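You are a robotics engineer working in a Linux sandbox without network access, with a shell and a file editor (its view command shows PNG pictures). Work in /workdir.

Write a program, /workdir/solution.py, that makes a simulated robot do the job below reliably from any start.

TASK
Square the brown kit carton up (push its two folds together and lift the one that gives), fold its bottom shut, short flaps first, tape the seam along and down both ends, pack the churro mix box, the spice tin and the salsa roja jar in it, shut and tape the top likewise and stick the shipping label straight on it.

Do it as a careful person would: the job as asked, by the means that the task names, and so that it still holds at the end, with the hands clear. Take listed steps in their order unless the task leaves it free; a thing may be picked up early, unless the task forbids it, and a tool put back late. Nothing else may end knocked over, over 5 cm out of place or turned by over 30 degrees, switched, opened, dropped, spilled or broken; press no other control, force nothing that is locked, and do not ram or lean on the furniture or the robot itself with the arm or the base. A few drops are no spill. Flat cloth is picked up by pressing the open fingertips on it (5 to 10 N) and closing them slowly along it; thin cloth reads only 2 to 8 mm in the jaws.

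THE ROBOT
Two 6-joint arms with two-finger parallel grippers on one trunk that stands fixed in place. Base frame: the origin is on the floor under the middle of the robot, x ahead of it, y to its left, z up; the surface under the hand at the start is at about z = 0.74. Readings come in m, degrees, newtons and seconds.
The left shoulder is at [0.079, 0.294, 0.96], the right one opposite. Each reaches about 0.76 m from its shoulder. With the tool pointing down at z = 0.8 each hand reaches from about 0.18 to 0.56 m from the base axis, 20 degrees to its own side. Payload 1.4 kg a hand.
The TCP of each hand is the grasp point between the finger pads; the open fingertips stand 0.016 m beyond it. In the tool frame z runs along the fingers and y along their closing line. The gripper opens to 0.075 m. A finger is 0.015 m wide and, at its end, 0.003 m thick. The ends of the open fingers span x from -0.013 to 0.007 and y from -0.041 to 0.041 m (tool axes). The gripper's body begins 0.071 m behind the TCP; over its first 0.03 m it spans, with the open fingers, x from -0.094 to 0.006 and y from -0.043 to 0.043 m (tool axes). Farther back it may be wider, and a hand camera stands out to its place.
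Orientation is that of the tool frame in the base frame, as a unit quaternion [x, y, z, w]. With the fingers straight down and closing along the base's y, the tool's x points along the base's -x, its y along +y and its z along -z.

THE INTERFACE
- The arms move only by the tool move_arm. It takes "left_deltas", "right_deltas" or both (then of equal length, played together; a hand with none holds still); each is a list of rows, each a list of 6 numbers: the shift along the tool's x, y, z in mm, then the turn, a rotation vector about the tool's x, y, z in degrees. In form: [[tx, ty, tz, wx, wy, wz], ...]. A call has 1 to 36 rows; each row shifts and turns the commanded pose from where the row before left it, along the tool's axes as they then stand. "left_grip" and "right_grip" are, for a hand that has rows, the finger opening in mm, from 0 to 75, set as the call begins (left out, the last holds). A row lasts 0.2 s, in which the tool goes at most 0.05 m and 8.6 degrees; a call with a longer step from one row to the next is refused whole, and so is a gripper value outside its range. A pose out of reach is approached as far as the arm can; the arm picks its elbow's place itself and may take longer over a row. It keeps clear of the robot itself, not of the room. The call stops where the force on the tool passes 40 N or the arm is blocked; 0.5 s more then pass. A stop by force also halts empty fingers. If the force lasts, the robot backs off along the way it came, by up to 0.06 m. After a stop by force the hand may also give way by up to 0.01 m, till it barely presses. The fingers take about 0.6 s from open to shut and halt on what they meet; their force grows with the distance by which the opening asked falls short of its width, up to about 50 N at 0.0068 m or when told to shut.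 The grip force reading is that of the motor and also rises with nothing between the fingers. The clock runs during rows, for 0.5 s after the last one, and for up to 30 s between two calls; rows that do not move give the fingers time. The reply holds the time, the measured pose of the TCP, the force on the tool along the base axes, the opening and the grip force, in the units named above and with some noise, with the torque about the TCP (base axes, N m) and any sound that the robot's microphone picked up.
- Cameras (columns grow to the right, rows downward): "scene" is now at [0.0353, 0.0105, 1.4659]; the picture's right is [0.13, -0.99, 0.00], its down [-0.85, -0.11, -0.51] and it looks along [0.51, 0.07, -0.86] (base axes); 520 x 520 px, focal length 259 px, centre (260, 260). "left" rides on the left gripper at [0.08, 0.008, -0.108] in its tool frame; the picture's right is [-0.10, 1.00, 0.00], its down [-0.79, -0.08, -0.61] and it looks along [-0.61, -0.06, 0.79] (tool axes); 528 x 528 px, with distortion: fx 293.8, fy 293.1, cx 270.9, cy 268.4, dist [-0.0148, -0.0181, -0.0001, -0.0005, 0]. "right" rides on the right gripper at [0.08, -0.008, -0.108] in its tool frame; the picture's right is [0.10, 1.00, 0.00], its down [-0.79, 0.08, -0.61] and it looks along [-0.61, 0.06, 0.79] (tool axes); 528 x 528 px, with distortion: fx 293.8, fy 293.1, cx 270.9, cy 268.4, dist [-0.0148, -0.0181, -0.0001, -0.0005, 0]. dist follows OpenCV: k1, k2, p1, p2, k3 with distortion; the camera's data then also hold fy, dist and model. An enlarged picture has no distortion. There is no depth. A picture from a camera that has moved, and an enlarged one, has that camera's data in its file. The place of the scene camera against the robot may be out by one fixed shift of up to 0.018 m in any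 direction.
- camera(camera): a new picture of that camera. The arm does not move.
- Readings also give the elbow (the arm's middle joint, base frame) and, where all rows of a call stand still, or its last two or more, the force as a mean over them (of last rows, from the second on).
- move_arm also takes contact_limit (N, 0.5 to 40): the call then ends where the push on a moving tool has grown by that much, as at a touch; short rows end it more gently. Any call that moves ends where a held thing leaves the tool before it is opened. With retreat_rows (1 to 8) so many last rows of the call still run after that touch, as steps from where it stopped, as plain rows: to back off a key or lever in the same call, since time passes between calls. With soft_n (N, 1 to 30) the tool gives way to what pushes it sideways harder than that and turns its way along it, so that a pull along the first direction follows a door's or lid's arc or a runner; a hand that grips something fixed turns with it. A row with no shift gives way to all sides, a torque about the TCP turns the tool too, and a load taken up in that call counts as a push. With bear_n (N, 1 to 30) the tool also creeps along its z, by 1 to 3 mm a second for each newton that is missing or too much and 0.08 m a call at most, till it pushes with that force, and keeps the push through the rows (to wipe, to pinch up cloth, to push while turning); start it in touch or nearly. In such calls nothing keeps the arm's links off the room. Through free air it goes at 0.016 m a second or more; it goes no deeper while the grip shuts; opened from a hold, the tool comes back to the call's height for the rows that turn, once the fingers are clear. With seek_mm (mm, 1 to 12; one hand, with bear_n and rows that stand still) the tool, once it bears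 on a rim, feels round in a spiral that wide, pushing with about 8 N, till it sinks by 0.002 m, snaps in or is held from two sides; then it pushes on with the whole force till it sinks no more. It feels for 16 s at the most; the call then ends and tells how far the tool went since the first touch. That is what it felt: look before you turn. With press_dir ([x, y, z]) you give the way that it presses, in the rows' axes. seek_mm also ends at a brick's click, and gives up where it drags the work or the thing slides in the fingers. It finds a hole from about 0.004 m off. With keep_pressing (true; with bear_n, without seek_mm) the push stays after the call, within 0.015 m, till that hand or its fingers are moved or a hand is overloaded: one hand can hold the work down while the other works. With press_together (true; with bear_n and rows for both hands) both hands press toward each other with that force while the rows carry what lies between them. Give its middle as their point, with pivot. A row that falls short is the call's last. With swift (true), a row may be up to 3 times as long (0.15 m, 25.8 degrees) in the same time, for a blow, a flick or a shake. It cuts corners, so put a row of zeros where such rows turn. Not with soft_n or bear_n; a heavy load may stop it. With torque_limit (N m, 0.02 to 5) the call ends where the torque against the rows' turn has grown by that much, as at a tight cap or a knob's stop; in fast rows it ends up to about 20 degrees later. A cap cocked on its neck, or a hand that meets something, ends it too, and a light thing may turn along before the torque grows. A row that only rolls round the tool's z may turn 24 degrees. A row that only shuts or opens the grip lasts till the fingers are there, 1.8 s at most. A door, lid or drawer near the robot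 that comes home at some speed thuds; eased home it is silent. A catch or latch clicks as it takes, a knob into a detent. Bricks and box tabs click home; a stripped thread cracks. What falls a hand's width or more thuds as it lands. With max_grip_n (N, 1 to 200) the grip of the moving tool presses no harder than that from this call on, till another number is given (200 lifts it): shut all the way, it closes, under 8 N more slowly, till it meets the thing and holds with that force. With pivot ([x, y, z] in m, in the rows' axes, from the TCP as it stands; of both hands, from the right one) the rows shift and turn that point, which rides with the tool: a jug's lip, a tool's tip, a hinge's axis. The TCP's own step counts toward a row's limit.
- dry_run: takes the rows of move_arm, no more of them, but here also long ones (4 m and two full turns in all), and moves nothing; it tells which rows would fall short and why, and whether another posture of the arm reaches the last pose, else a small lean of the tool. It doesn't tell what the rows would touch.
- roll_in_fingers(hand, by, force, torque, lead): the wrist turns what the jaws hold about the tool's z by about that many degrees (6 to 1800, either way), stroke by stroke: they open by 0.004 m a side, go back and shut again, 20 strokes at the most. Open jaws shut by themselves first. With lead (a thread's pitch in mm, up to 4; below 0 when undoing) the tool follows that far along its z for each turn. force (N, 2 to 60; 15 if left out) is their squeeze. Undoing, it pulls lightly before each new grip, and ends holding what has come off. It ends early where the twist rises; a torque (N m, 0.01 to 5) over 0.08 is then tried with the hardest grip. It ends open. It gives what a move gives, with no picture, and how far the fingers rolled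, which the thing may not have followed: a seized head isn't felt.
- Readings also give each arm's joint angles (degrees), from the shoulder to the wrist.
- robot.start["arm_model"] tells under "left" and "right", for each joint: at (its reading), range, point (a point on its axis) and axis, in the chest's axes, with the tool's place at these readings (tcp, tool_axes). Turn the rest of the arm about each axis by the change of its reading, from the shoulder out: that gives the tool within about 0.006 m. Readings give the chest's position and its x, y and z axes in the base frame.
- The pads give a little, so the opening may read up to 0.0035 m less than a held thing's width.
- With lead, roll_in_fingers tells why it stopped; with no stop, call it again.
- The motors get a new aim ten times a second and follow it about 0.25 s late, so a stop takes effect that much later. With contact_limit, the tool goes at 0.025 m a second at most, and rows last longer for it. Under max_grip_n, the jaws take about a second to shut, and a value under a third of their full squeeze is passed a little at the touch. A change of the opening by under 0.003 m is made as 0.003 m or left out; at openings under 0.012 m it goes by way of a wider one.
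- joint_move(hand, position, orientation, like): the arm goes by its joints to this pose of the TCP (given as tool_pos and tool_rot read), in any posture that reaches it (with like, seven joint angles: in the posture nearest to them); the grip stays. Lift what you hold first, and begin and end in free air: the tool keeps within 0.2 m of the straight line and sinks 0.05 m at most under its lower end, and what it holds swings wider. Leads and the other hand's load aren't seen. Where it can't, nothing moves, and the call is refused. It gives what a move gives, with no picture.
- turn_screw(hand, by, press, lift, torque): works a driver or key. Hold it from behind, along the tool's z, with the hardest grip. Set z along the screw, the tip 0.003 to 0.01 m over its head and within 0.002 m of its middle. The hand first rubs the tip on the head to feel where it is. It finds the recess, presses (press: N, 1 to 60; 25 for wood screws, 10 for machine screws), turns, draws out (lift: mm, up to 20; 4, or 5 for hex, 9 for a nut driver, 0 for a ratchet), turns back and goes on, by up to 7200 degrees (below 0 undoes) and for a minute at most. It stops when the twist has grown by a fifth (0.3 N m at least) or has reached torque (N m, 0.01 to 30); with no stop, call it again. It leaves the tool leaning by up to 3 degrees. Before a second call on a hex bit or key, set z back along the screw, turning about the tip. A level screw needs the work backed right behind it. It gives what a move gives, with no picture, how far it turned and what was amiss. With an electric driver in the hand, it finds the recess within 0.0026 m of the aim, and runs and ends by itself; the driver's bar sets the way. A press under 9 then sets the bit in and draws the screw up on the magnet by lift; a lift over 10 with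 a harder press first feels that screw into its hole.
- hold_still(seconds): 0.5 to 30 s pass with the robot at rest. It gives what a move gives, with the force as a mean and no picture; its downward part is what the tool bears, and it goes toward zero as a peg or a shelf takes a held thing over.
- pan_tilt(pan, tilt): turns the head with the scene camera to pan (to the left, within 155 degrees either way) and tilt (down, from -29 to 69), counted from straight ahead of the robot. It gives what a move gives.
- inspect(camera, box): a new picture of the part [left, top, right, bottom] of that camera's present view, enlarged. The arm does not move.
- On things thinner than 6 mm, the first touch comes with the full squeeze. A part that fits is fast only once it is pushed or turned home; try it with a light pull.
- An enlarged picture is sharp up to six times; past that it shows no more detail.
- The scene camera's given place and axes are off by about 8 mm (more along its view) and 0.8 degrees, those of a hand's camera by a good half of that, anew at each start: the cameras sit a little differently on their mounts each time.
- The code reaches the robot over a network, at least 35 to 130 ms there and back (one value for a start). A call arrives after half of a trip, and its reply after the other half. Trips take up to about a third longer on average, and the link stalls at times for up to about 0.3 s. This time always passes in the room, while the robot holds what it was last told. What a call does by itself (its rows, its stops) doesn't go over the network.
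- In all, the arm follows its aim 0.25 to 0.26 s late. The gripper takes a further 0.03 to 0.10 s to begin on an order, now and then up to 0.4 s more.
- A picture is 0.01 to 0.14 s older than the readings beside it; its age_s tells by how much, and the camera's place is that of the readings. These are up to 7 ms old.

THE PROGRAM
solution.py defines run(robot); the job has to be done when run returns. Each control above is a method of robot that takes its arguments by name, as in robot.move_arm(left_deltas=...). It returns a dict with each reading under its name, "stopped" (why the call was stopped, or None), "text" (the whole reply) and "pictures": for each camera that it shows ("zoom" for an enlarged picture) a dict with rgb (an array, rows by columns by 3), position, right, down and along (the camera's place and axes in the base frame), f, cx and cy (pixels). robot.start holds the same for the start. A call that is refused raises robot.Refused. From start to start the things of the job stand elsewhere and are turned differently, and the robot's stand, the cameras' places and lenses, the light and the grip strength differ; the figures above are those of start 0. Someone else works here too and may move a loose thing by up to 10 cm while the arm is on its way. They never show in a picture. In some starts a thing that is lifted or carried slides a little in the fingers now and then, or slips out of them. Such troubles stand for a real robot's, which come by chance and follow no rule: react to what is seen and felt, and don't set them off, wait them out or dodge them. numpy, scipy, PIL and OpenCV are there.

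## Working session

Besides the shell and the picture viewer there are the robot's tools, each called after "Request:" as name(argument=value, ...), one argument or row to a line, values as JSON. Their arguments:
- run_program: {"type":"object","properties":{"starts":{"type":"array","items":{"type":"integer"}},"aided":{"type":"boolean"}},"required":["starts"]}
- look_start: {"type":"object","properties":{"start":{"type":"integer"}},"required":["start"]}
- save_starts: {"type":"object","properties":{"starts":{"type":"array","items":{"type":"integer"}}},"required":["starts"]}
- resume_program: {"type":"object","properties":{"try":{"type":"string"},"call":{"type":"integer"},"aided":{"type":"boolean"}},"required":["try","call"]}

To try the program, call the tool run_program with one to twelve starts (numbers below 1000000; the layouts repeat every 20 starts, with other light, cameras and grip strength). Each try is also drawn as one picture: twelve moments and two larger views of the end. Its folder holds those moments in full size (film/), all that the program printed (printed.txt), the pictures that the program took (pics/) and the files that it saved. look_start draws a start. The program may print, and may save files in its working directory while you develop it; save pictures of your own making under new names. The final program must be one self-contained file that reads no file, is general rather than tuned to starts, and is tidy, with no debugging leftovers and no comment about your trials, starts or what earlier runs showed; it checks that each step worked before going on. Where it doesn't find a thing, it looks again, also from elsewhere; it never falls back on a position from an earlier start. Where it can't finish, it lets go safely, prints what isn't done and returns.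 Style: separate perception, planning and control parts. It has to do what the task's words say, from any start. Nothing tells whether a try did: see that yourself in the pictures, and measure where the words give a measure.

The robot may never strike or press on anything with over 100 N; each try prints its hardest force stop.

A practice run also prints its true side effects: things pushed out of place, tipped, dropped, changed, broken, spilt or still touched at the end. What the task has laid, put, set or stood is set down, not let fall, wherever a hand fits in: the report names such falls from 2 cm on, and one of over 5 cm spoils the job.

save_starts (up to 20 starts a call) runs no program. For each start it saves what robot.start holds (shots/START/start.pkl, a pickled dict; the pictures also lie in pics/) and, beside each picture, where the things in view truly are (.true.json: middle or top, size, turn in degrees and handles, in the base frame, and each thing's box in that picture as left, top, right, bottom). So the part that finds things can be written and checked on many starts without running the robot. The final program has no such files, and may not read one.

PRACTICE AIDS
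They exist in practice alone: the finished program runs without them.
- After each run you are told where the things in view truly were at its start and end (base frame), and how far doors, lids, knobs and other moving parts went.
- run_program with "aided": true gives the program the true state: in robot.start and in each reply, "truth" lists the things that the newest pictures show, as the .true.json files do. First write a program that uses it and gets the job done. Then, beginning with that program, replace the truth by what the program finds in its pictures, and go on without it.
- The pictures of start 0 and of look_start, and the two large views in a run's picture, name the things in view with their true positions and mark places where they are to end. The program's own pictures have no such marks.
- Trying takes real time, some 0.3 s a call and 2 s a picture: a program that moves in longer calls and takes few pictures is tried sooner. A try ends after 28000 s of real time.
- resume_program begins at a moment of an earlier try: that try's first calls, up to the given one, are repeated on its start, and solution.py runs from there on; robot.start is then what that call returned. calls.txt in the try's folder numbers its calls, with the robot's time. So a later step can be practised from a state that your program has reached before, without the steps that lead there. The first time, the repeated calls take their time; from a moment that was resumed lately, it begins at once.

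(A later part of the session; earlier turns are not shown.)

```bash
cd /workdir; wc -l src/*; cat src/52_handling.py
```

```text
   121 src/00_geometry.py
   140 src/10_arm.py
   150 src/20_things.py
   303 src/30_vision.py
   204 src/35_find.py
   114 src/40_calibration.py
   173 src/50_room.py
   141 src/52_handling.py
   461 src/54_carton.py
   122 src/56_packing.py
    89 src/58_places.py
   338 src/60_rig.py
   291 src/70_bench.py
   102 src/75_roller.py
   691 src/80_job.py
    16 src/90_run.py
  3456 total


# ======================================================================================
# Planning: looking, picking and placing
# ======================================================================================

EYE, SIGHT = np.array([.08, 0, -.108]), unit([-.27, 0, 1])  # the hand camera and its freest line of sight
APPROACH = .07
FROM_HANDLE = np.array([-.025, 0, 0])  # a fallen gun is taken this much farther from its side plate
WEIGHTS = {BOX: 1.4, TIN: .7, JAR: 1.4, GUN: 4.5, LABEL: 0}
SQUEEZES = {BOX: 12, TIN: 12, JAR: 15, GUN: 200}


def look_poses(hand, target, solids, count, other=None):
    """Poses on the hand's own side, clear of the other arm, from which it sees the target, with the wrist set most differently."""
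    random = np.random.default_rng(0)
    sights = unit(random.normal(0, .5, (1200, 3)) * [1, 1, 0] - Z)
    poses = np.array([placed(frame(sight, heading(random.uniform(0, 360))) @ frame(SIGHT, X).T, EYE,
                             target - random.uniform(.32, .45) * sight) for sight in sights])
    poses = poses[SIDE[hand] * (poses[:, 1, 3] - target[1]) > 0]
    poses = poses[merit(hand, poses[:, None], hand_balls(OPEN), solids, .04) > .9]
    if other and len(poses):
        poses = poses[apart(arm_balls(hand, inverse(hand, poses)[0], hand_balls(OPEN)), other) > .05]
    if len(poses) < count:
        raise Failure(f"the {hand} hand finds no place to look from")
    wrists = inverse(hand, poses)[0][:, 3:] * [1, 1, .6]
    chosen = [np.linalg.norm(wrists - wrists.mean(0), axis=1).argmin()]
    while len(chosen) < count:
        chosen.append(np.linalg.norm(wrists[:, None] - wrists[chosen], axis=-1).min(1).argmax())
    return poses[sorted(chosen, key=lambda k: wrists[k, 2])]


def gun_grasp(side, lean, roll=0, along=.045):
    """A grasp on the gun's handle; side 1 has the hand's camera toward the roller."""
    return pose([along, 0, -.004], rot(X, roll) @ rot(Y, -lean) @ frame(-Z, side * X))


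def grasps(name):
    """Tool poses on a thing, in its frame, and how much each is disliked."""
    if name == GUN:
        balls, head = hand_balls(OPEN), thing_solids(GUN, np.eye(4))[1:3]
        choices = []
        for side, lean, roll in itertools.product((-1, 1), range(-20, 61, 10), (0, -8, 8, -16, 16)):
            both = [(gun_grasp(side, lean, roll, along), dislike + abs(lean) / 150 + abs(roll) / 25) for along, dislike in ((.045, 0), (.025, .4))]
            choices += [choice for choice in both if clearance(apply(choice[0], balls[:, :3]), balls[:, 3], head) > -.003][:1]
    else:
        height = .023 - GOODS[name][2] / 2
        choices = [(pose(height * Z, frame(-Z, heading(yaw)) @ rot(X, roll) @ rot(Y, lean)), abs(lean) / 150 + abs(roll) / 25)
                   for yaw in range(0, 360, 20 if name == JAR else 180) for roll in ((0,) if name == JAR else (-10, 0, 10))
                   for lean in (-45, -30, -15, 0, 12, 24)]
    return np.array([grasp for grasp, _ in choices]), np.array([dislike for _, dislike in choices])


def handling(hand, poses, grips, solids):
    """The merit (poses, grips) of taking or leaving a thing at each pose with each grasp; a stretched arm is unsteady."""
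    at, solids = (poses[:, None] @ grips).reshape(-1, 4, 4), solids + [(T, half + .01) for T, half in PLATFORM]
    strokes = np.stack([at, at @ pose(-APPROACH * Z), pose(.04 * Z) @ at], 1)
    steadiness = np.maximum((inverse(hand, at)[0][:, 2] - 36) / 24, .05)
    return np.minimum(merit(hand, strokes, hand_balls(OPEN), solids, .012), steadiness).reshape(len(poses), len(grips))


def effort(goals, start, turning=1 / 300):
    """A cost for carrying a thing from its start to each goal."""
    turns = wrap(np.degrees(np.arctan2(goals[:, 1, 0], goals[:, 0, 0])) - azimuth(start[:3, 0]))
    return 2 * np.linalg.norm(goals[:, :3, 3] - start[:3, 3], axis=1) + turning * np.abs(turns)


def plan_transfer(name, start, goals, costs, solids, hands=HANDS):
    """The best hand, grasp and goal for carrying a thing from start to one of the goals."""
    grips, dislikes = grasps(name)
    quarters = quarters_rolled(start)
    grips = pose(FROM_HANDLE * (name == GUN and quarters != 0), rot(X, -90 * quarters)) @ grips
    picks = {hand: handling(hand, start[None], grips, solids)[0] for hand in hands}
    order, best, plan = np.argsort(costs)[:500], -np.inf, None
    for first, hand in itertools.product(range(0, len(order), 25), hands):
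        some = order[first:first + 25]
        usable = np.flatnonzero((picks[hand] > 0) & (picks[hand] - dislikes - costs[some[0]] > best))
        if len(usable):
            merits = np.minimum(handling(hand, goals[some], grips[usable], solids), picks[hand][usable])
            scores = np.where(merits > 0, merits - dislikes[usable] - costs[some, None], -np.inf)
            goal, grip = np.unravel_index(scores.argmax(), scores.shape)
            if scores.max() > best:
                best, plan = scores.max(), (hand, grips[usable[grip]], goals[some[goal]])
    if plan is None:
        raise Failure(f"no way to carry the {name}")
    return plan


def balls_at(name, poses):
    balls = thing_balls(name, np.eye(4))
    return balls[:, :3] @ np.swapaxes(poses[..., :3, :3], -1, -2) + poses[..., None, :3, 3], balls[:, 3]


def free_places(name, near, table, solids, swept, reach=.4):
    """Poses on the table at which a thing is clear of the obstacles and of all that will pass."""
    front, left, right = table
    step, yaws = {GUN: (.04, range(0, 360, 15)), JAR: (.015, [0])}.get(name, (.02, range(0, 360, 30)))
    poses = np.array([resting(name, x, y, yaw) for x in np.arange(front + .04, .68, step) for y in np.arange(left - .04, right, -step)
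                      if np.hypot(x - near[0], y - near[1]) < reach for yaw in yaws])
    middles, radii = balls_at(name, poses)
    keep = ((middles[..., :2] - radii[:, None] > [front + .01, right + .01]) & (middles[..., 1:2] + radii[:, None] < left - .01)).all((1, 2))
    keep[keep] = swept.distance(middles[keep], radii) > .012
    keep[keep] = clearance(middles[keep], radii, solids) > .015
    return poses[keep]


class Swept:
    """What will pass over the table: the arms on their strokes (hand, poses, opening), and the carton."""

    def __init__(self, strokes=(), cartons=()):
        self.strokes, self.cartons = list(strokes), list(cartons)

    def __add__(self, other):
        return Swept(self.strokes + other.strokes, self.cartons + other.cartons)

    @staticmethod
    def cells(points):
        return np.round((points[..., :2] - GRID[0, 0, :2]) / GRID_STEP).astype(int)

    def arms(self, wider=0.):
        return [arm_balls(hand, inverse(hand, np.array(poses))[0], hand_balls(width + wider)) for hand, poses, width in self.strokes]

    def distance(self, middles, radii):
        """How far a thing of these balls (..., n, 3) lies from all that passes lower than its top."""
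        top, free = (middles[..., 2] + radii).max(initial=TABLE) + .01, np.ones(GRID.shape[:2], np.uint8)
        for passing, sizes in self.arms(.03):
            sections = sizes ** 2 - np.maximum(passing[..., 2] - top, 0) ** 2
            for (i, j), section in zip(self.cells(passing[sections > 0]), sections[sections > 0]):
                cv2.circle(free, (int(j), int(i)), int(np.sqrt(section) / GRID_STEP + .5), 0, -1)
        for carton in self.cartons:
            cv2.fillConvexPoly(free, cv2.convexHull(self.cells(carton.faces().reshape(-1, 3))[:, ::-1].astype(np.int32)), 0)
        cells = np.clip(self.cells(middles), 0, np.array(free.shape) - 1)
        return (cv2.distanceTransform(free, cv2.DIST_L2, 5)[cells[..., 0], cells[..., 1]] * GRID_STEP - radii).min(-1)

    def room(self, name, poses):
        """The distance of a thing at each of these poses (..., 4, 4)."""
        return self.distance(*balls_at(name, poses))

    def hits(self, name, T):
        return (Swept(cartons=self.cartons).room(name, T) < .004
                or any(clearance(*balls, thing_solids(name, T)).min() < .003 for balls in self.arms()))
```

```bash
cd /workdir; cat src/58_places.py; cat src/70_bench.py
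```

```text
# ======================================================================================
# Planning: where on the table each part of the job is done
# ======================================================================================

DRIFT = np.array([-.003, .018, -1])  # of the carton's place as it is squared


def plan_with(plan, *arguments, solids, gun):
    """A plan that keeps off the gun if it can."""
    result, score = plan(*arguments, solids + gun)
    return result if score > .1 else plan(*arguments, solids)[0]


def squaring_sweep(carton, styles):
    return Swept([(hand, poses, 0) for hand, poses in squaring_strokes(carton.but(corner=FLAT), styles).items()])


def standing_sweep(lying, goal, solids, gun):
    hand, poses = plan_with(plan_standing, lying, goal, solids=solids, gun=gun)
    return Swept([(hand, poses, LEADING_GAP)], [lying, goal, lying.but(place=goal.place)])


def laying_sweep(start, lying, solids, gun):
    poses, lengthwise, width = plan_with(plan_turning, start, lying, -90, solids=solids, gun=gun)
    return Swept([(hand, [shifted(T, -SIDE[hand] * off * along) for T, along in zip(poses[hand], lengthwise) for off in (0, .03)],
                   width * (hand == LEFT)) for hand in HANDS], [start, lying])


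class Places:
    """The carton's places for each part of the job, and what is swept over before and after the bottom is taped."""

    def __init__(self, flat, table, solids, gun):
        front, self.flat = table[0], flat.place
        self.taping = np.array([max(.445, front + .105), -.14, -87])
        self.labelling = np.array(list(itertools.product({max(x, front + .105) for x in (.38, .41, .445)}, (-.24, -.19, -.14, -.075), (-88, -74))))
        packings = [Carton((x, y, -90), ON_BOTTOM) for y in (-.035, -.06, -.01) for x in {max(x, front + .1) for x in (.4, .37)}]
        self.packing = max(packings, key=lambda carton: 5 * roominess(carton) + carton.place[0] / 100
                           + min(clearance(surface_points(carton.faces()), 0, solids[1:]), .055)).place
        self.folding = [self.taping, self.taping + [-.01, .005, 3], *(np.array([self.packing[0], y, yaw]) for y, yaw in ((-.1, -80), (-.1, -70), (-.16, -75)))]

        def turning_over(place):
            lying = Carton(place, short=90, long=90)
            scores = plan_turning(lying.but(stance=ON_FLAPS), lying, -90, solids)[1], self.upright(lying, solids)[1]
            return min(*scores, .4) - 3 * lying.off(self.taping)

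        shifts = [(0, 0, 0), (0, -.015, -5), (0, .015, -1), (0, -.05, -5), (-.03, -.05, -7), (-.03, -.08, -11), (0, -.085, -9)]
        self.turning = max((np.maximum(self.taping + shift, [front + .1, -1, -180]) for shift in shifts), key=turning_over)

        def ranked(places, obstacles, cost):
            plans = [(score - 1.5 * flat.off(place) - .1 * (flat.off(place) > 0) - cost(place), np.array(place), styles, score)
                     for place, (styles, score) in zip(places, plan_squaring(places, table, obstacles))]
            return sorted(plans, key=lambda plan: -plan[0])

        def unwieldy(place):
            return -1.2 * np.mean([np.clip(self.upright(Carton(place + DRIFT + shift), solids)[1], -2.5, .4) for shift in (0, [-.012, 0, 4])])

        def cramped(place):
            return 22 * max(.443 - place[0] + .0033 * (place[2] + 95), 0) + 4 * max(place[1] + .08, 0)

        grid = itertools.product(np.arange(.37, .51, .03), np.arange(-.26, .02, .03), (-108, -102, -95, -88))
        best = ranked([flat.place, *grid], solids, cramped)[:16]
        costs = {tuple(plan[1]): unwieldy(plan[1]) for plan in best}
        plans = ranked(list(costs), solids, lambda place: costs[place] + .4) + ranked(list(costs), solids + gun, costs.get)
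        rank, self.squaring, styles, self.squaring_score = max(plans, key=lambda plan: plan[0])
        if rank < -5:
            raise Failure("there is no place to square the carton")
        self.early = Swept(cartons=[flat.but(place=place) for place in sliding_way(flat, self.squaring, solids)])
        self.early += squaring_sweep(Carton(self.squaring), styles)
        lying = Carton(self.squaring + DRIFT)
        self.early += standing_sweep(lying, self.upright(lying, solids)[0], solids, gun) + Swept(cartons=[Carton(self.taping, ON_FLAPS)])
        self.late = self.turning_over_sweep(solids, [])

    def upright(self, lying, solids):
        """Where best to stand the lying carton on its far end, and the score for that."""
        others = [(self.packing[0], y, yaw) for y, yaw in ((-.1, -80), (-.04, -78), (-.1, -70), (-.16, -75), (-.05, -68))]
        plans = []
        for place in [self.taping if lying.loose else self.packing, *others]:
            goal = Carton(place, ON_FLAPS if lying.loose else ON_BOTTOM)
            plans.append((goal, plan_standing(lying, goal, solids)[1] - .15 * bool(plans)))
            if plans[-1][1] > .55:
                break
        return max(plans, key=lambda plan: plan[1])

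    def turning_over_sweep(self, solids, gun):
        lying = Carton(self.turning, short=90, long=90)
        return (laying_sweep(lying.but(stance=ON_FLAPS), lying, solids, gun) + standing_sweep(lying, self.upright(lying, solids)[0], solids, gun)
                + Swept(cartons=[Carton(self.packing, ON_BOTTOM)]))


# ======================================================================================
# Control: keeping track of the things on the table, and carrying them
# ======================================================================================

SURE, LIKELY = .4, .3  # the least fits at which a thing counts as seen
NEAR, FAR = (.02, .02, 8), (.12, .12, 30)


class NoWay(Failure):
    """No plan was found, so nothing has moved."""


def planned(plan, score, what):
    if score <= -9:
        raise NoWay(f"there is no way to {what}")
    return plan


class Bench:
    def __init__(self, robot):
        self.room = Room()
        self.rig = Rig(robot, self.room)
        self.table = None
        self.carton = None
        self.poses, self.homes = {}, {}
        self.packed = {}  # poses in the carton
        self.fallen = {}  # the poses at which things have slipped out of the fingers

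    def rest(self, *hands):
        goals = {hand: rest_pose(hand) for hand in hands if gap(self.rig.tool(hand), rest_pose(hand))[0] > .04}
        if goals:
            self.rig.travel(goals)

    def idle_hands(self):
        return [hand for hand in HANDS if self.rig.idle(hand)]

    def overview(self):
        return [self.rig.view("scene", CORNERS * [.3, .24, .04] + [.5, y, TABLE + .04]) for y in (.25, -.17, -.6)]

    def survey(self):
        """Finds all things and calibrates the arms and cameras on them."""
        rig, room = self.rig, self.room
        room.solids["unknown"] = UNKNOWN
        rig.face_table()
        rig.travel({hand: rest_pose(hand) for hand in HANDS}, dict.fromkeys(HANDS, OPEN))
        views = self.overview()
        self.table, (carton, fit) = find_table(views), find_flat_carton(views)
        if fit < .15:
            raise Failure("the flat carton is not to be seen")
        carton = carton.place
        found = {name: find_thing(views, name, whereabouts(name, carton, self.table)) for name in SHAPES}
        looks = [look_poses(hand, apply(planar(*carton, TABLE), [.075 - .11 * SIDE[hand], 0, 0]), room.without(), 5)
                 for hand in HANDS]
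        for poses in zip(*looks):
            rig.travel(dict(zip(HANDS, poses)))
            views += [rig.view(hand) for hand in HANDS]
        calibration, carton, places, share = calibrate(views, carton, {n: p for n, (p, q) in found.items() if q > SURE})
        if share < .6:
            raise Failure("the cameras do not agree on the things' places")
        rig.recalibrate(calibration)
        self.table = find_table(views[:3])
        room.solids[LEAFLET] = leaflet_solids(find_leaflet(views[:3], carton)[0])
        self.note_carton(Carton(carton, corner=FLAT))
        self.poses = {}
        for name, place in places.items():
            self.confirm(name, views, resting(name, *place))
        for name in sorted(set(SHAPES) - set(self.poses)):
            self.find(name, whereabouts(name, carton, self.table), views)
        del room.solids["unknown"]

    def note(self, name, T):
        self.poses[name], self.room.solids[name] = T, thing_solids(name, T)
        if name == LABEL:
            self.room.solids["feeder"] = [solid(T, FEEDER_SIZE, FEEDER_MIDDLE)]

    def note_carton(self, carton):
        self.carton, self.room.solids["carton"] = carton, sheets(carton.faces())

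    def look_from(self, hand, target):
        rig = self.rig
        rig.travel({hand: look_poses(hand, target, self.room.without(), 1, rig.body(OTHER[hand]))[0]}, {hand: OPEN})
        rig.pause(.5)
        return rig.view(hand)

    def sight_carton(self, *guesses, hand=None):
        """The best fit of the carton in a new view, near the guesses or else far around them; the first is favoured."""
        middle = self.carton.T[:3, 3]
        views = [self.look_from(hand, middle) if hand else self.rig.view("scene", middle + CORNERS * [.2, .25, .1])]
        fits = [fit_carton(views, guess, NEAR) for guess in guesses]
        if max(fit for _, fit in fits) < .5:
            fits += [fit_carton(views, guess, FAR) for guess in guesses]
        carton, fit = fits[np.argmax([fit + .04 * (k % len(guesses) == 0) for k, (_, fit) in enumerate(fits)])]
        skews = (-7, 7) if fit < .5 and carton.loose and carton.corner > 70 else ()
        return max([(carton, fit)] + [fit_carton(views, carton.but(corner=carton.corner + skew), NEAR) for skew in skews],
                   key=lambda found: found[1])

    def see_carton(self, *other_guesses):
        """Measures the carton; if need be with the idle hands out of the way, and then with their cameras."""
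        found = self.sight_carton(self.carton, *other_guesses)
        for hand in [None] * bool(self.idle_hands()) + self.idle_hands()[::-1]:
            if found[1] < SURE:
                self.rest(*set(self.idle_hands()) - {hand})
                found = max(found, self.sight_carton(self.carton, *other_guesses, hand=hand), key=lambda found: found[1])
        if found[1] > LIKELY:
            self.note_carton(found[0])
        return found[1] > LIKELY

    def expect_carton(self):
        """Makes sure that the carton has stayed in its place while the hands came to it."""
        carton, fit = self.sight_carton(self.carton)
        if fit > SURE and carton.off(self.carton.place) > .016:
            self.note_carton(carton)
            raise Failure("the carton is not where it was")

    def confirm(self, name, views, T):
        """Whether the views show the thing about at this pose; if so, its true pose is noted."""
        lie = lie_of(name, T)
        place, fit = fit_thing(views, name, place_of(T), (.012, .012, 8), lie)
        if fit > SURE:
            self.note(name, resting(name, *place) @ lie)
        return fit > SURE

    def find(self, name, where=None, views=()):
        """Looks for a thing with the scene camera, then with the idle hands from above."""
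        where = where or on_table(self.table)
        others = [apply(T, ROLL * (other == GUN)) for other, T in self.poses.items()
                  if other not in (name, LABEL) and other in self.room.solids]
        stands = [solid(self.carton.lid, 2 * np.array([END + .01, FLANK + .01, BOARD]))] * (self.carton.stance != LYING)
        stands += self.room.solids.get("feeder", []) * (name != LABEL)
        levels = [T[2, 3] + half[2] - TABLE for T, half in stands]

        def allowed(lie):
            def holds(x, y):
                over = [(np.abs(apply(inv(T), np.stack([x, y, 0 * x], -1))) < half)[..., :2].all(-1) for T, half in stands]
                under = np.max([0 * x] + [level * inside for level, inside in zip(levels, over)], 0)
                return np.all([where(x, y), np.abs(under - lie[2, 3]) < .055] + [np.hypot(x - p[0], y - p[1]) > .04 for p in others], 0)
            return holds

        if not views:
            self.rest(*self.idle_hands())
        views, lies = list(views) or self.overview(), [FLAT_LIE]
        hands = sorted(self.idle_hands(), reverse=name == GUN)
        lookouts = [(hand, (self.table[0] + depth, SIDE[hand] * y))
                    for hand in hands for depth, y in ((.15, .15), (.25, .05), (.15, .35 if hand == LEFT else .5))]
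        if name in self.fallen:
            lies += fallen_lies(name) + [pose(level * Z) for level in levels]
            lookouts = [(hand, self.fallen[name][:2, 3]) for hand in hands[:1]] + lookouts
        for hand, target in [(None, None)] + lookouts:
            if hand:
                self.rest(*set(self.idle_hands()) - {hand})
                views.append(self.look_from(hand, np.array([*target, TABLE])))
            place, fit, lie = max(((*find_thing(some, name, allowed(lie), lie), lie) for some in (views, views[-1:]) for lie in lies),
                                  key=lambda found: found[1] + .15 * (found[2] is FLAT_LIE))
            if fit > SURE:
                return self.note(name, resting(name, *place) @ lie)
        raise Failure(f"the {name} is not to be seen")

    def take(self, hand, name, grasp):
        """Picks a thing up; false, after a new look for it, if it is not where it was or is missed."""
        rig, believed = self.rig, self.poses[name]
        rig.travel({hand: backed(believed @ grasp, APPROACH)}, {hand: OPEN})
        rig.pause(.5)
        views = [rig.view(hand)]
        neighbours = [other for other in GOODS if other != name and other in self.room.solids and gap(self.poses[other], believed)[0] < .13]
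        for other in neighbours:
            self.confirm(other, views, self.poses[other])
        if not self.confirm(name, views, believed):
            self.find(name)
            self.note(name, min(self.poses[name] @ symmetries(name), key=lambda T: gap(T, believed)[1]))
            if (np.array(gap(self.poses[name], believed)) > [.015, 16 if name == JAR else 10]).any():
                return False
            rig.travel({hand: backed(self.poses[name] @ grasp, APPROACH)}, {hand: OPEN})
        at, balls = self.poses[name] @ grasp, hand_balls(OPEN)
        if any(clearance(apply(at, balls[:, :3]), balls[:, 3], self.room.solids[other]) < -.001 for other in neighbours):
            return False
        rig.stroke({hand: [backed(at, .045), at]}, wait=.2)
        if gap(rig.tool(hand), at)[0] < .012:
            rig.grip({hand: 0}, max_grip_n=SQUEEZES[name])
            if abs(rig.widths[hand] - gripped_width(name, grasp[:3, 1])) < .006:
                del self.room.solids[name]
                self.homes.setdefault(name, self.poses[name])
                rig.loads[hand] = Load(name, inv(rig.tool(hand)) @ self.poses[name], WEIGHTS[name], ROLL * (name == GUN))
                rig.stroke({hand: [shifted(at, (.05 if name == GUN else .02) * Z)]})
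                return True
        rig.grip({hand: OPEN}, max_grip_n=200)
        rig.stroke({hand: [backed(at, APPROACH)]})
        self.find(name)
        return False

    def gun_has_pivoted(self):
        """Looks whether the gun's weight has turned it between the pads, and if so notes how it is held now."""
        rig, load = self.rig, self.rig.loads[RIGHT]
        angle = find_droop(rig.view(RIGHT, bare=[RIGHT]), rig.tool(RIGHT), load.T)
        if abs(angle) > 7:
            rig.loads[RIGHT] = Load(GUN, drooped(load.T, angle), load.weight, ROLL)
        return abs(angle) > 7

    def put(self, hand, goal):
        """Sets what the hand holds down at the goal and backs away."""
        rig = self.rig
        if rig.loads[hand].name == GUN:
            self.gun_has_pivoted()
        load = rig.loads[hand]
        at = goal @ inv(load.T)
        rig.travel({hand: shifted(at, (.04 if load.name == GUN else .02) * Z)})
        rig.stroke({hand: [shifted(at, -.002 * Z)]}, speed=.08)
        if not rig.holds(hand):
            raise Failure(f"the {load.name} has slipped out of the fingers")
        rig.loads[hand] = None
        rig.stroke({hand: [at]})
        rig.grip({hand: OPEN}, max_grip_n=200)
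        self.note(load.name, resting(load.name, *place_of(rig.tool(hand) @ load.T)))
        rig.stroke({hand: [backed(at, APPROACH)]}, speed=.2)
        if not self.confirm(load.name, [rig.view(hand)], self.poses[load.name]):
            self.find(load.name)

    def carry(self, name, choose, hands=HANDS):
        """Carries a thing to the best of the goals; choose() gives these and their costs."""
        for _ in range(3):
            hand, grasp, goal = plan_transfer(name, self.poses[name], *choose(), self.room.without(name), hands)
            self.rest(*set(self.idle_hands()) - {hand})
            if self.take(hand, name, grasp):
                return self.put(hand, goal)
        raise Failure(f"the {name} could not be picked up")

    def lay_flat(self, name):
        """Rolls a fallen thing back, a quarter turn at a time: it is let go where it tips the rest of the way."""
        def choose():
            quarters = quarters_rolled(self.poses[name])
            places = free_places(name, self.poses[name][:2, 3], self.table, self.room.without(name, "table"), Swept(cartons=[self.carton]))
            rolls = (-105, -112) if abs(quarters) == 2 else (28 * quarters, 38 * quarters)
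            goals = [places @ pose(rise * Z) @ tipped(name, roll) for rise in (0, .013) for roll in rolls]
            return np.concatenate(goals), np.concatenate([effort(places, self.poses[name]) + .15 * k for k in range(4)])

        for _ in range(4):
            if (np.array(gap(lie_of(name, self.poses[name]), FLAT_LIE)) < [.005, 5]).all():
                return
            self.carry(name, choose)
        raise Failure(f"the {name} does not lie as it should")

    def retrieve(self, name):
        """Sees to a thing that has slipped out of the fingers."""
        if name not in self.room.solids:
            T = inv(self.carton.ground) @ self.fallen[name]
            if name in GOODS and self.carton.stance == ON_BOTTOM and (np.abs(T[:2, 3]) < [END - .02, FLANK - .02]).all():
                self.packed[name] = resting_in(name, T)
                return
            self.find(name)
        self.lay_flat(name)

    def note_slips(self):
        """Notes where things have left the fingers, and tells whether any has."""
        rig = self.rig
        hands = [hand for hand in HANDS if rig.loads[hand] and not rig.holds(hand)]
        for hand in hands:
            self.fallen[rig.loads[hand].name] = rig.tool(hand) @ rig.loads[hand].T
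            rig.loads[hand] = None
        return bool(hands)

    def back_off(self):
        """Draws the hands back from whatever they touch, each the way that gains it most room."""
        rig, solids = self.rig, self.room.without()
        self.note_slips()
        for hand in HANDS:
            if not rig.loads[hand] and rig.openings[hand] < rig.widths[hand] - .0007:
                rig.grip({hand: min(rig.widths[hand] + .015, OPEN)}, max_grip_n=200)
        with contextlib.suppress(Stopped):
            rig.relax()
        if self.note_slips():
            rig.relax()
        for hand in 4 * sorted(HANDS, key=lambda hand: bool(rig.loads[hand])):
            T = rig.tool(hand)
            ways = unit([Z, -T[:3, 2], Z - T[:3, 2], Z - T[:3, 2] + SIDE[hand] * Y - X, Z + SIDE[hand] * Y, Z + X])
            q, margin = inverse(hand, np.array([T] + [shifted(T, .04 * way) for way in ways]))
            body = arm_balls(hand, q, rig.balls(hand))
            rooms = np.minimum([clearance(*body, solids), apart(body, rig.body(OTHER[hand])) - .01], .04)
            gains = np.where(margin > 0, rooms.min(0) + rooms.sum(0), -1)
            if rooms[:, 0].min() < .025 and gains[1:].max() > -1:
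                rig.stroke({hand: [shifted(T, .04 * ways[gains[1:].argmax()])]}, speed=.08, heedless=True)

    def let_go(self):
        """Frees the hands, sets down what they hold and takes them to their rests."""
        self.back_off()
        self.rest(*self.idle_hands())
        for hand in HANDS:
            load = self.rig.loads[hand]
            if load and load.name != LABEL:
                self.put(hand, self.poses[load.name])
        self.rest(*HANDS)
```

```bash
cd /workdir; sed -n 1,360p src/80_job.py
```

```text
# ======================================================================================
# Control: the steps of the job
# ======================================================================================

ATTEMPTS = 7


def in_step(steps):
    """From a list of aims for both hands to a list for each hand."""
    return {hand: [step[hand] for step in steps] for hand in HANDS}


def leaning_into(T, push, slack):
    """A fingertip that pushes sideways stays behind its reading by the slack of the wrist."""
    return shifted(T, slack * push * [1, 1, 0])


class Job(Bench):
    def __init__(self, robot):
        super().__init__(robot)
        self.places = None
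        self.creased = False  # whether the upper short flaps stay level
        self.taped = 0  # how many parts of the tape's way are done
        self.gaps, self.mendings = [], 0  # where the seam has stayed bare, and how often it was gone over
        self.labelled = False
        self.tries = 0  # at the present step

    def fixtures(self):
        return self.room.without("carton", GUN, *GOODS)

    def weight(self):
        return CARTON_WEIGHT + sum(WEIGHTS[name] for name in self.packed)

    # ---- making room ----

    def parking(self, name, swept):
        """Places for one of the goods outside the swept part; best are those that will do until it is packed."""
        start, packing = self.poses[name], Carton(self.places.packing, ON_BOTTOM)
        goals = free_places(name, start[:2, 3], self.table, self.room.without(name, "table"), swept)
        costs = effort(goals, start) - 4 * goals[:, 1, 3] + 2 * (self.places.late.room(name, goals) < .012)
        best = np.argsort(costs)[:400]
        goals, costs = goals[best], costs[best]
        if len(goals):
            solids = self.room.without(name, "carton") + sheets(packing.faces())
            picks = packing_picks(name, goals, *plan_packing_grasps(packing, name, []), solids).max((1, 2))
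            costs = costs - np.clip(picks, -.5, 1.2)
        return goals, costs

    def hemmed_in(self, name):
        """Whether the open carton will keep the left hand from one of the goods."""
        solids = self.fixtures() + sheets(Carton(self.places.packing, ON_BOTTOM).faces())
        return handling(LEFT, self.poses[name][None], grasps(name)[0], solids).max() < .3

    def clear(self, swept):
        """Moves the goods out of the swept part of the table, in whichever order works, and the gun if need be."""
        failure = None
        for name in 2 * sorted(set(GOODS) - set(self.packed), key=lambda name: -self.poses[name][1, 3]):
            if swept.room(name, self.poses[name]) < .004 or self.hemmed_in(name):
                try:
                    plan_transfer(name, self.poses[name], *self.parking(name, swept), self.room.without(name))
                except Failure as error:
                    failure = error
                    continue
                self.carry(name, lambda: self.parking(name, swept))
        if any(swept.room(name, self.poses[name]) < -.012 for name in set(GOODS) - set(self.packed)):
            raise failure or Failure("the goods are in the way")
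        if swept.hits(GUN, self.poses[GUN]):
            self.move_gun(swept)

    def handiness(self, poses):
        """The merit of taking the gun with the grasp for taping, at each of these poses."""
        solids = self.room.without(GUN, "carton") + sheets(Carton(self.places.taping, ON_FLAPS).faces())
        return handling(RIGHT, poses, TAPING_GRASP[None], solids)[:, 0]

    def move_gun(self, swept):
        """Lays the gun clear of the swept part, and handy for taping if it can."""
        def choose():
            goals = free_places(GUN, self.poses[GUN][:2, 3], self.table, self.room.without(GUN, "table"), swept, .35)
            handy, room = self.handiness(goals), self.places.late.room(GUN, goals)
            return goals, effort(goals, self.poses[GUN]) + 1.5 * (handy < .4) - np.clip(handy, -2, .8) / 2 - 15 * np.minimum(room, .02)

        self.carry(GUN, choose, [RIGHT])

    def stage_gun(self):
        for _ in range(2):
            if self.handiness(self.poses[GUN][None])[0] < .15:
                self.move_gun(Swept(cartons=[self.carton, Carton(self.places.taping, ON_FLAPS)]))

    def return_gun(self):
        """Lays the gun where it was taken from, by way of another place if no one grasp suits both."""
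        def choose():
            shifts = np.array(list(itertools.product((-.012, 0, .012), (-.012, 0, .012), (-6, 0, 6))))
            goals = [resting(GUN, *(place_of(home) + shift)) for shift in shifts]
            stops = free_places(GUN, home[:2, 3], self.table, self.room.without(GUN, "table"), Swept(), .15)
            return np.array([*goals, *stops]), np.r_[np.abs(shifts) @ [15, 15, .03], 4 + 5 * effort(stops, home)]

        home = self.homes.get(GUN)
        for _ in range(4):
            if home is None or all(gap(self.poses[GUN] @ pose(point), home @ pose(point))[0] < .03 for point in (0 * X, ROLL)):
                return
            self.carry(GUN, choose, [RIGHT])
        raise Failure("the tape gun is not back in its place")

    # ---- squaring ----

    def slide_flat(self, goal):
        """Draws the flat carton to the goal under the fingertips."""
        rig = self.rig
        strokes, width = planned(*plan_sliding(self.carton, goal, self.table, self.room.without("carton")), "reach the flat carton")
        self.rest(*set(HANDS) - set(strokes))
        rig.travel({hand: shifted(poses[0], .03 * Z) for hand, poses in strokes.items()}, dict.fromkeys(strokes, width))
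        self.expect_carton()
        for hand, poses in strokes.items():
            force = 5 * (.4 * unit(poses[-1][:3, 3] - poses[0][:3, 3]) - Z)
            strokes[hand] = [poses[0], Aim(poses[0], -5 * Z), *(Aim(T, force) for T in poses[1:]), poses[-1], shifted(poses[-1], .03 * Z)]
        rig.stroke(strokes, speed=.08)
        self.note_carton(goal)
        self.rest(*strokes)
        self.see_carton()

    def square_up(self):
        """Makes room, brings the flat carton within reach of both hands and squares it."""
        def plan(solids):
            return next(plan_squaring([self.carton.place], self.table, solids))

        if self.carton.corner > 76:
            return
        if self.places is None or self.carton.corner < 12 and self.carton.off(self.places.flat) > .03 < self.carton.off(self.places.squaring):
            self.places = Places(self.carton.but(corner=FLAT), self.table, self.fixtures(), self.room.solids[GUN])
        places = self.places
        self.clear(places.early)
        for slides in range(4):
            near = self.carton.off(places.squaring) < .025 + .01 * slides and abs(self.carton.place[2] - places.squaring[2]) < 4 + 2 * slides
            least = min(places.squaring_score - .4 * (1 + slides) if near else np.inf, 0 if self.carton.corner > 12 else np.inf)
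            styles, score = plan(self.fixtures())
            if plan(self.room.without("carton"))[1] <= least < score:
                self.clear(places.early + squaring_sweep(self.carton, styles))
            styles, score = plan(self.room.without("carton"))
            if score > least:
                return self.square(styles)
            self.slide_flat(Carton(places.squaring, corner=FLAT))
        raise Failure("the flat carton does not come to its place")

    def break_open(self, styles):
        """Feels for the table beside both folds, pushes the carton against the left fingertip and lifts the right fold."""
        rig, carton = self.rig, self.carton
        floors = dict.fromkeys(HANDS, 0.)

        def on_floor(*steps):
            return in_step([{hand: Aim(shifted(aim.T, floors[hand] * Z), aim.force, aim.at) for hand, aim in step.items()} for step in steps])

        rig.travel({hand: aim.T for hand, aim in skidding(carton, styles, .014, .04).items()}, {LEFT: 0, RIGHT: SKID})
        self.expect_carton()
        for _ in range(2):
            rig.stroke(on_floor(skidding(carton, styles, .014, 0, 0, 2.5)), speed=.08)
            floors = {hand: np.clip(floors[hand] - rig.lag(hand)[2], -.012, .012) for hand in HANDS}
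        along = carton.ground[:3, 0]
        carton = carton.but(place=carton.place - (.014 + rig.lag(LEFT) @ along) * along)
        self.note_carton(carton)
        pushes = (0, 5, 8, 13) if self.tries % 2 else (0, 8, 11, 14)
        steps = [skidding(carton, styles, 0, 0, push, 2.5) for push in pushes]
        for step, up, push in zip(steps[2:], (.04, .05), pushes[2:]):
            step[RIGHT] = fold_aim(carton, RIGHT, styles[RIGHT], .257, up, (-push, 0))
        rig.stroke(on_floor(*steps), speed=.04)

    def square(self, styles):
        """Raises the right fold and bends the corners past square until they stay so."""
        rig = self.rig
        if self.carton.corner < 12:
            self.break_open(styles)
            carton = self.carton
        else:
            carton = self.carton
            rig.travel({hand: aim.T for hand, aim in raising(carton, styles, carton.corner, 0, .02).items()}, {LEFT: 0, RIGHT: SKID})
            rig.stroke(in_step([raising(carton, styles, carton.corner, 0)]), speed=.06)
        rig.stroke(in_step([raising(carton, styles, max(corner, carton.corner), push) for corner, push in ((35, 13), (50, 9))]), speed=.06)
        if np.linalg.norm(np.subtract(*(apply(rig.tool(hand), FOLD_TIPS[hand]) for hand in HANDS))) > .35:
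            raise Failure("the carton did not open")
        rig.stroke(in_step([raising(carton, styles, *step) for step in ((70, 5), (90, 3), (112, 3), (133, 3.5))]), speed=.08)
        rig.pause(5)
        steps = [raising(carton, styles, corner, 0, .018) for corner in (115, 95, 70)]
        self.note_carton(Carton(carton.place))
        rig.stroke(in_step(steps + [{hand: backed(aim.T, .04) for hand, aim in steps[-1].items()}]), speed=.15)
        self.see_carton(*self.other_states())
        if self.carton.corner <= 76:
            raise Failure("the carton does not stay square")

    # ---- turning ----

    def turn(self, goal, angle):
        """Takes the carton by its ends, rolls it about its length and sets it down at the goal."""
        rig, start = self.rig, self.carton
        poses, lengthwise, width = planned(*plan_turning(start, goal, angle, self.room.without("carton")), "turn the carton")
        squeeze = SQUEEZE + len(self.packed)

        def aims(k, off=0., push=0., lift=0.):
            return {hand: Aim(shifted(poses[hand][k], -SIDE[hand] * off * lengthwise[k]), SIDE[hand] * push * lengthwise[k] + lift * Z)
                    for hand in HANDS}

        rig.travel({hand: aim.T for hand, aim in aims(0, .025).items()}, {LEFT: width, RIGHT: 0})
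        self.expect_carton()
        rig.stroke(in_step([aims(0), aims(0, 0, squeeze)]), speed=.06)
        if abs((rig.lag(LEFT) - rig.lag(RIGHT)) @ lengthwise[0]) > .022:
            raise Failure("the hands did not meet the carton's ends")
        rig.stroke(in_step([aims(k, 0, squeeze, self.weight() / 2) for k in range(1, len(lengthwise) - 1)] + [aims(-1, 0, squeeze)]), speed=.1)
        self.note_carton(goal)
        rig.stroke(in_step([aims(-1), aims(-1, .03)]), speed=.08)
        if not self.see_carton(*[start.but(place=goal.place)] * bool(angle)) or self.carton.stance != goal.stance:
            raise Failure("the carton did not turn")

    def grip_flap(self, hand, T):
        self.rig.stroke({hand: [T]})
        self.rig.grip({hand: 0}, max_grip_n=200)
        if not .0012 < self.rig.widths[hand] < .008:
            raise Failure("the jaws missed a flap")

    def lead(self, goal, plan, force):
        """Takes the carton by a flap and leads it to the goal, with a force for its weight or friction."""
        rig, start = self.rig, self.carton
        hand, (*poses, entry, exit) = planned(*plan, "take the carton by a flap")
        self.rest(OTHER[hand])
        rig.travel({hand: entry}, {hand: LEADING_GAP})
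        self.expect_carton()
        self.grip_flap(hand, poses[0])
        rig.stroke({hand: [*(Aim(T, force) for T in poses[1:-1]), poses[-1]]}, speed=.1)
        self.note_carton(goal)
        rig.grip({hand: LEADING_GAP})
        rig.stroke({hand: [exit, raised(hand, exit, .025)]}, speed=.2)
        if not self.see_carton(*[start.but(place=goal.place)] * (start.stance != goal.stance)) or self.carton.stance != goal.stance:
            raise Failure("the carton did not follow the hand")

    def shift(self, place, within=.02):
        """Slides the carton to a place, by a flap or else between both hands."""
        for tries in range(3):
            if self.carton.off(place) > within + .008 * tries:
                goal = self.carton.but(place=place)
                plan = plan_leading(self.carton, goal, self.room.without("carton"))
                if plan[1] > -9 or self.carton.loose and self.carton.short.min() < 80:
                    self.lead(goal, plan, self.weight() / 2 * unit(goal.T[:3, 3] - self.carton.T[:3, 3]))
                else:
                    self.turn(goal, 0)

    def roll_up(self, handy):
        """Stands the lying carton on its far end, after sliding it to the handy place or near it if need be."""
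        solids = self.room.without("carton")

        def score(place):
            goal = self.carton.but(place=place)
            leading = plan_leading(self.carton, goal, solids)[1] + .5 if goal.loose else 1
            return min(self.places.upright(goal, solids)[1], leading, 100 * clearance(surface_points(goal.faces()), .005, solids[1:]))

        if self.places.upright(self.carton, solids)[1] < -.3:
            with contextlib.suppress(NoWay):
                self.shift(max(handy + np.array([(0, 0, 0), (.02, -.04, -5), (.04, -.08, -5), (.04, 0, 0)]), key=score), .012)
        goal = self.places.upright(self.carton, solids)[0]
        self.lead(goal, plan_standing(self.carton, goal, solids), self.weight() * Z)

    def stand_up(self):
        """Stands the squared carton bottom up."""
        if self.carton.stance == LYING:
            self.square_up()
            self.roll_up(self.places.squaring + DRIFT)

    def turn_over(self):
        """Stands the carton on its taped bottom, in two quarter turns."""
        lying = Carton(self.places.turning, short=90, long=90)
        if self.carton.stance == ON_FLAPS:
            self.clear(self.places.turning_over_sweep(self.fixtures(), self.room.solids[GUN]))
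            if plan_turning(self.carton, lying, -90, self.room.without("carton"))[1] < .1:
                self.shift(lying.place, .012)
            self.turn(lying, -90)
        if self.carton.stance == LYING:
            self.roll_up(lying.place)

    # ---- folding and taping ----

    def fold(self, hand, poses, pushes, backing):
        """Folds a long flap step by step as it gives. The other hand may back the carton, and then feels how far it sways."""
        rig, other, (along, across) = self.rig, OTHER[hand], self.carton.lid[:3, :2].T
        flap, inward, last = np.equal(LONG, LONG[hand == LEFT]), unit(pushes[0] * [1, 1, 0]), len(poses) - 1
        least = 5.5 if self.carton.long[flap][0] < 5 else 2.5
        rig.stroke({hand: poses[:1], **({other: [backing]} if backing else {})})
        origin, sway, farther, force, steps = rig.lag(other), np.zeros(3), 0., (least + .5) * pushes[1], [1]
        while len(steps) < 19:
            k = steps[-1]
            paths = {hand: [Aim(shifted(leaning_into(poses[k], pushes[k], .009), sway + farther * inward + AHEAD[hand][k] * pushes[k]), force)]}
            if backing:
                paths[other] = [Aim(backing.T, backing.force - np.clip(force @ pushes[k] * pushes[k] @ across, -BACKING, BACKING) * across)]
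            self.note_carton(self.carton.but(long=np.maximum(self.carton.long, flap * SPRUNG * PLOUGHING[k] / 90)))
            rig.stroke(paths, speed=.1)
            swayed = bool(backing) * (origin - rig.lag(other)) @ across * across
            lag, sway = rig.lag(hand) + swayed - sway, swayed
            arrived = k == last and lag @ (inward - Z) < .016
            if k > 2 and (lag[2] > .024 or lag @ inward < -.032 or np.linalg.norm(sway) > .018) or arrived and abs(lag[2]) > .011:
                raise Failure("the fingers have slipped off a long flap")
            if arrived:
                return sway + farther * inward
            force = force + rig.force_for(hand, lag)
            pushing, aside = np.clip(force @ pushes[k], least, 14), force - force @ pushes[k] * pushes[k]
            if k == last:  # the tip has slid down the flap toward its crease
                k, farther, pushing, aside = last - 3, farther + .01, least, 0 * Z
            elif lag @ pushes[k] < .0075 and (abs(lag @ np.cross(pushes[k], along)) < .012 or steps[-3:] == [k] * 3):
                k += 1
            force = pushing * pushes[k] + aside / max(1, np.linalg.norm(aside) / STRAYING[hand][k])
            steps.append(k)
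        self.creased = self.carton.long[0] > 25
        raise Failure("a long flap does not give")

    def crease(self, wall):
        """Bends a short flap in between the jaws; the hand bears down through the carton's middle."""
        rig, carton = self.rig, self.carton
        hand, (*poses, entry, exit) = planned(*plan_creasing(carton, wall, self.room.without("carton")), "crease a short flap")
        self.rest(OTHER[hand])
        rig.travel({hand: entry}, {hand: LEADING_GAP})
        self.expect_carton()
        self.grip_flap(hand, poses[0])
        bending = [*poses[1:-1], between(*poses[-3:-1], 1.25)]
        self.note_carton(carton.but(short=np.where(np.equal(SHORT, wall), CREASED, carton.short)))
        rig.stroke({hand: [Aim(T, -3.5 * Z, apply(inv(T), carton.lid[:3, 3])) for T in bending]}, speed=.1, wait=2)
        rig.stroke({hand: poses[-1:]})
        rig.grip({hand: LEADING_GAP})
        rig.stroke({hand: [exit, raised(hand, exit, .02)]}, speed=.2)
        if not self.see_carton() or abs(self.carton.corner - 90) > 14:
            raise Failure("the carton went askew under a short flap")

    def overbend_short_flaps(self):
        """Bends both short flaps far past level, since they spring back by two fifths."""
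        rig = self.rig
        poses, pushes = planned(*plan_overbending(self.carton, self.room.without("carton")), "fold the short flaps")
        rig.travel({hand: poses[hand][0] for hand in HANDS}, dict.fromkeys(HANDS, 0))
        self.expect_carton()
        rig.stroke({hand: [poses[hand][1], Aim(poses[hand][2], 1.5 * pushes[hand][2])] for hand in HANDS}, speed=.1)
        self.note_carton(self.carton.but(short=60))
        forces = np.full(2, 4.5)
        for k in (3, 4, 5, 6, 6):
            rig.stroke({hand: [Aim(leaning_into(poses[hand][k], pushes[hand][k], .018), force * pushes[hand][k])]
                        for hand, force in zip(HANDS, forces)}, speed=.1)
            forces = np.clip(forces + [rig.force_for(hand, rig.lag(hand)) @ pushes[hand][k] for hand in HANDS], 3, 8)
            forces = np.clip(forces, forces.mean() - .6, forces.mean() + .6)
        bent = all(rig.lag(hand) @ pushes[hand][6] < (.022 if self.packed else .014) for hand in HANDS)
        rig.pause(8)
        rig.stroke({hand: [*poses[hand][[5, 4, 3, 2, 1]], raised(hand, poses[hand][1], .04)] for hand in HANDS}, speed=.15)
        if not bent:
            raise Failure("the short flaps do not give")
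        self.note_carton(self.carton.but(short=90))
        self.see_carton()

    def fold_short_flaps(self):
        def score(place):
            carton, solids = self.carton.but(place=place), self.room.without("carton")
            return min([plan_overbending(carton, solids)[1]] + [plan_creasing(carton, wall, solids)[1] for wall in uncreased])

        while not self.creased:
            uncreased = [wall for wall, angle in zip(SHORT, self.carton.short) if angle < 15]
            if self.carton.short.min() > 80 and score(self.carton.place) <= -9:
                return
            if score(self.carton.place) < -.3:
                self.shift(max(self.places.folding, key=score))
```

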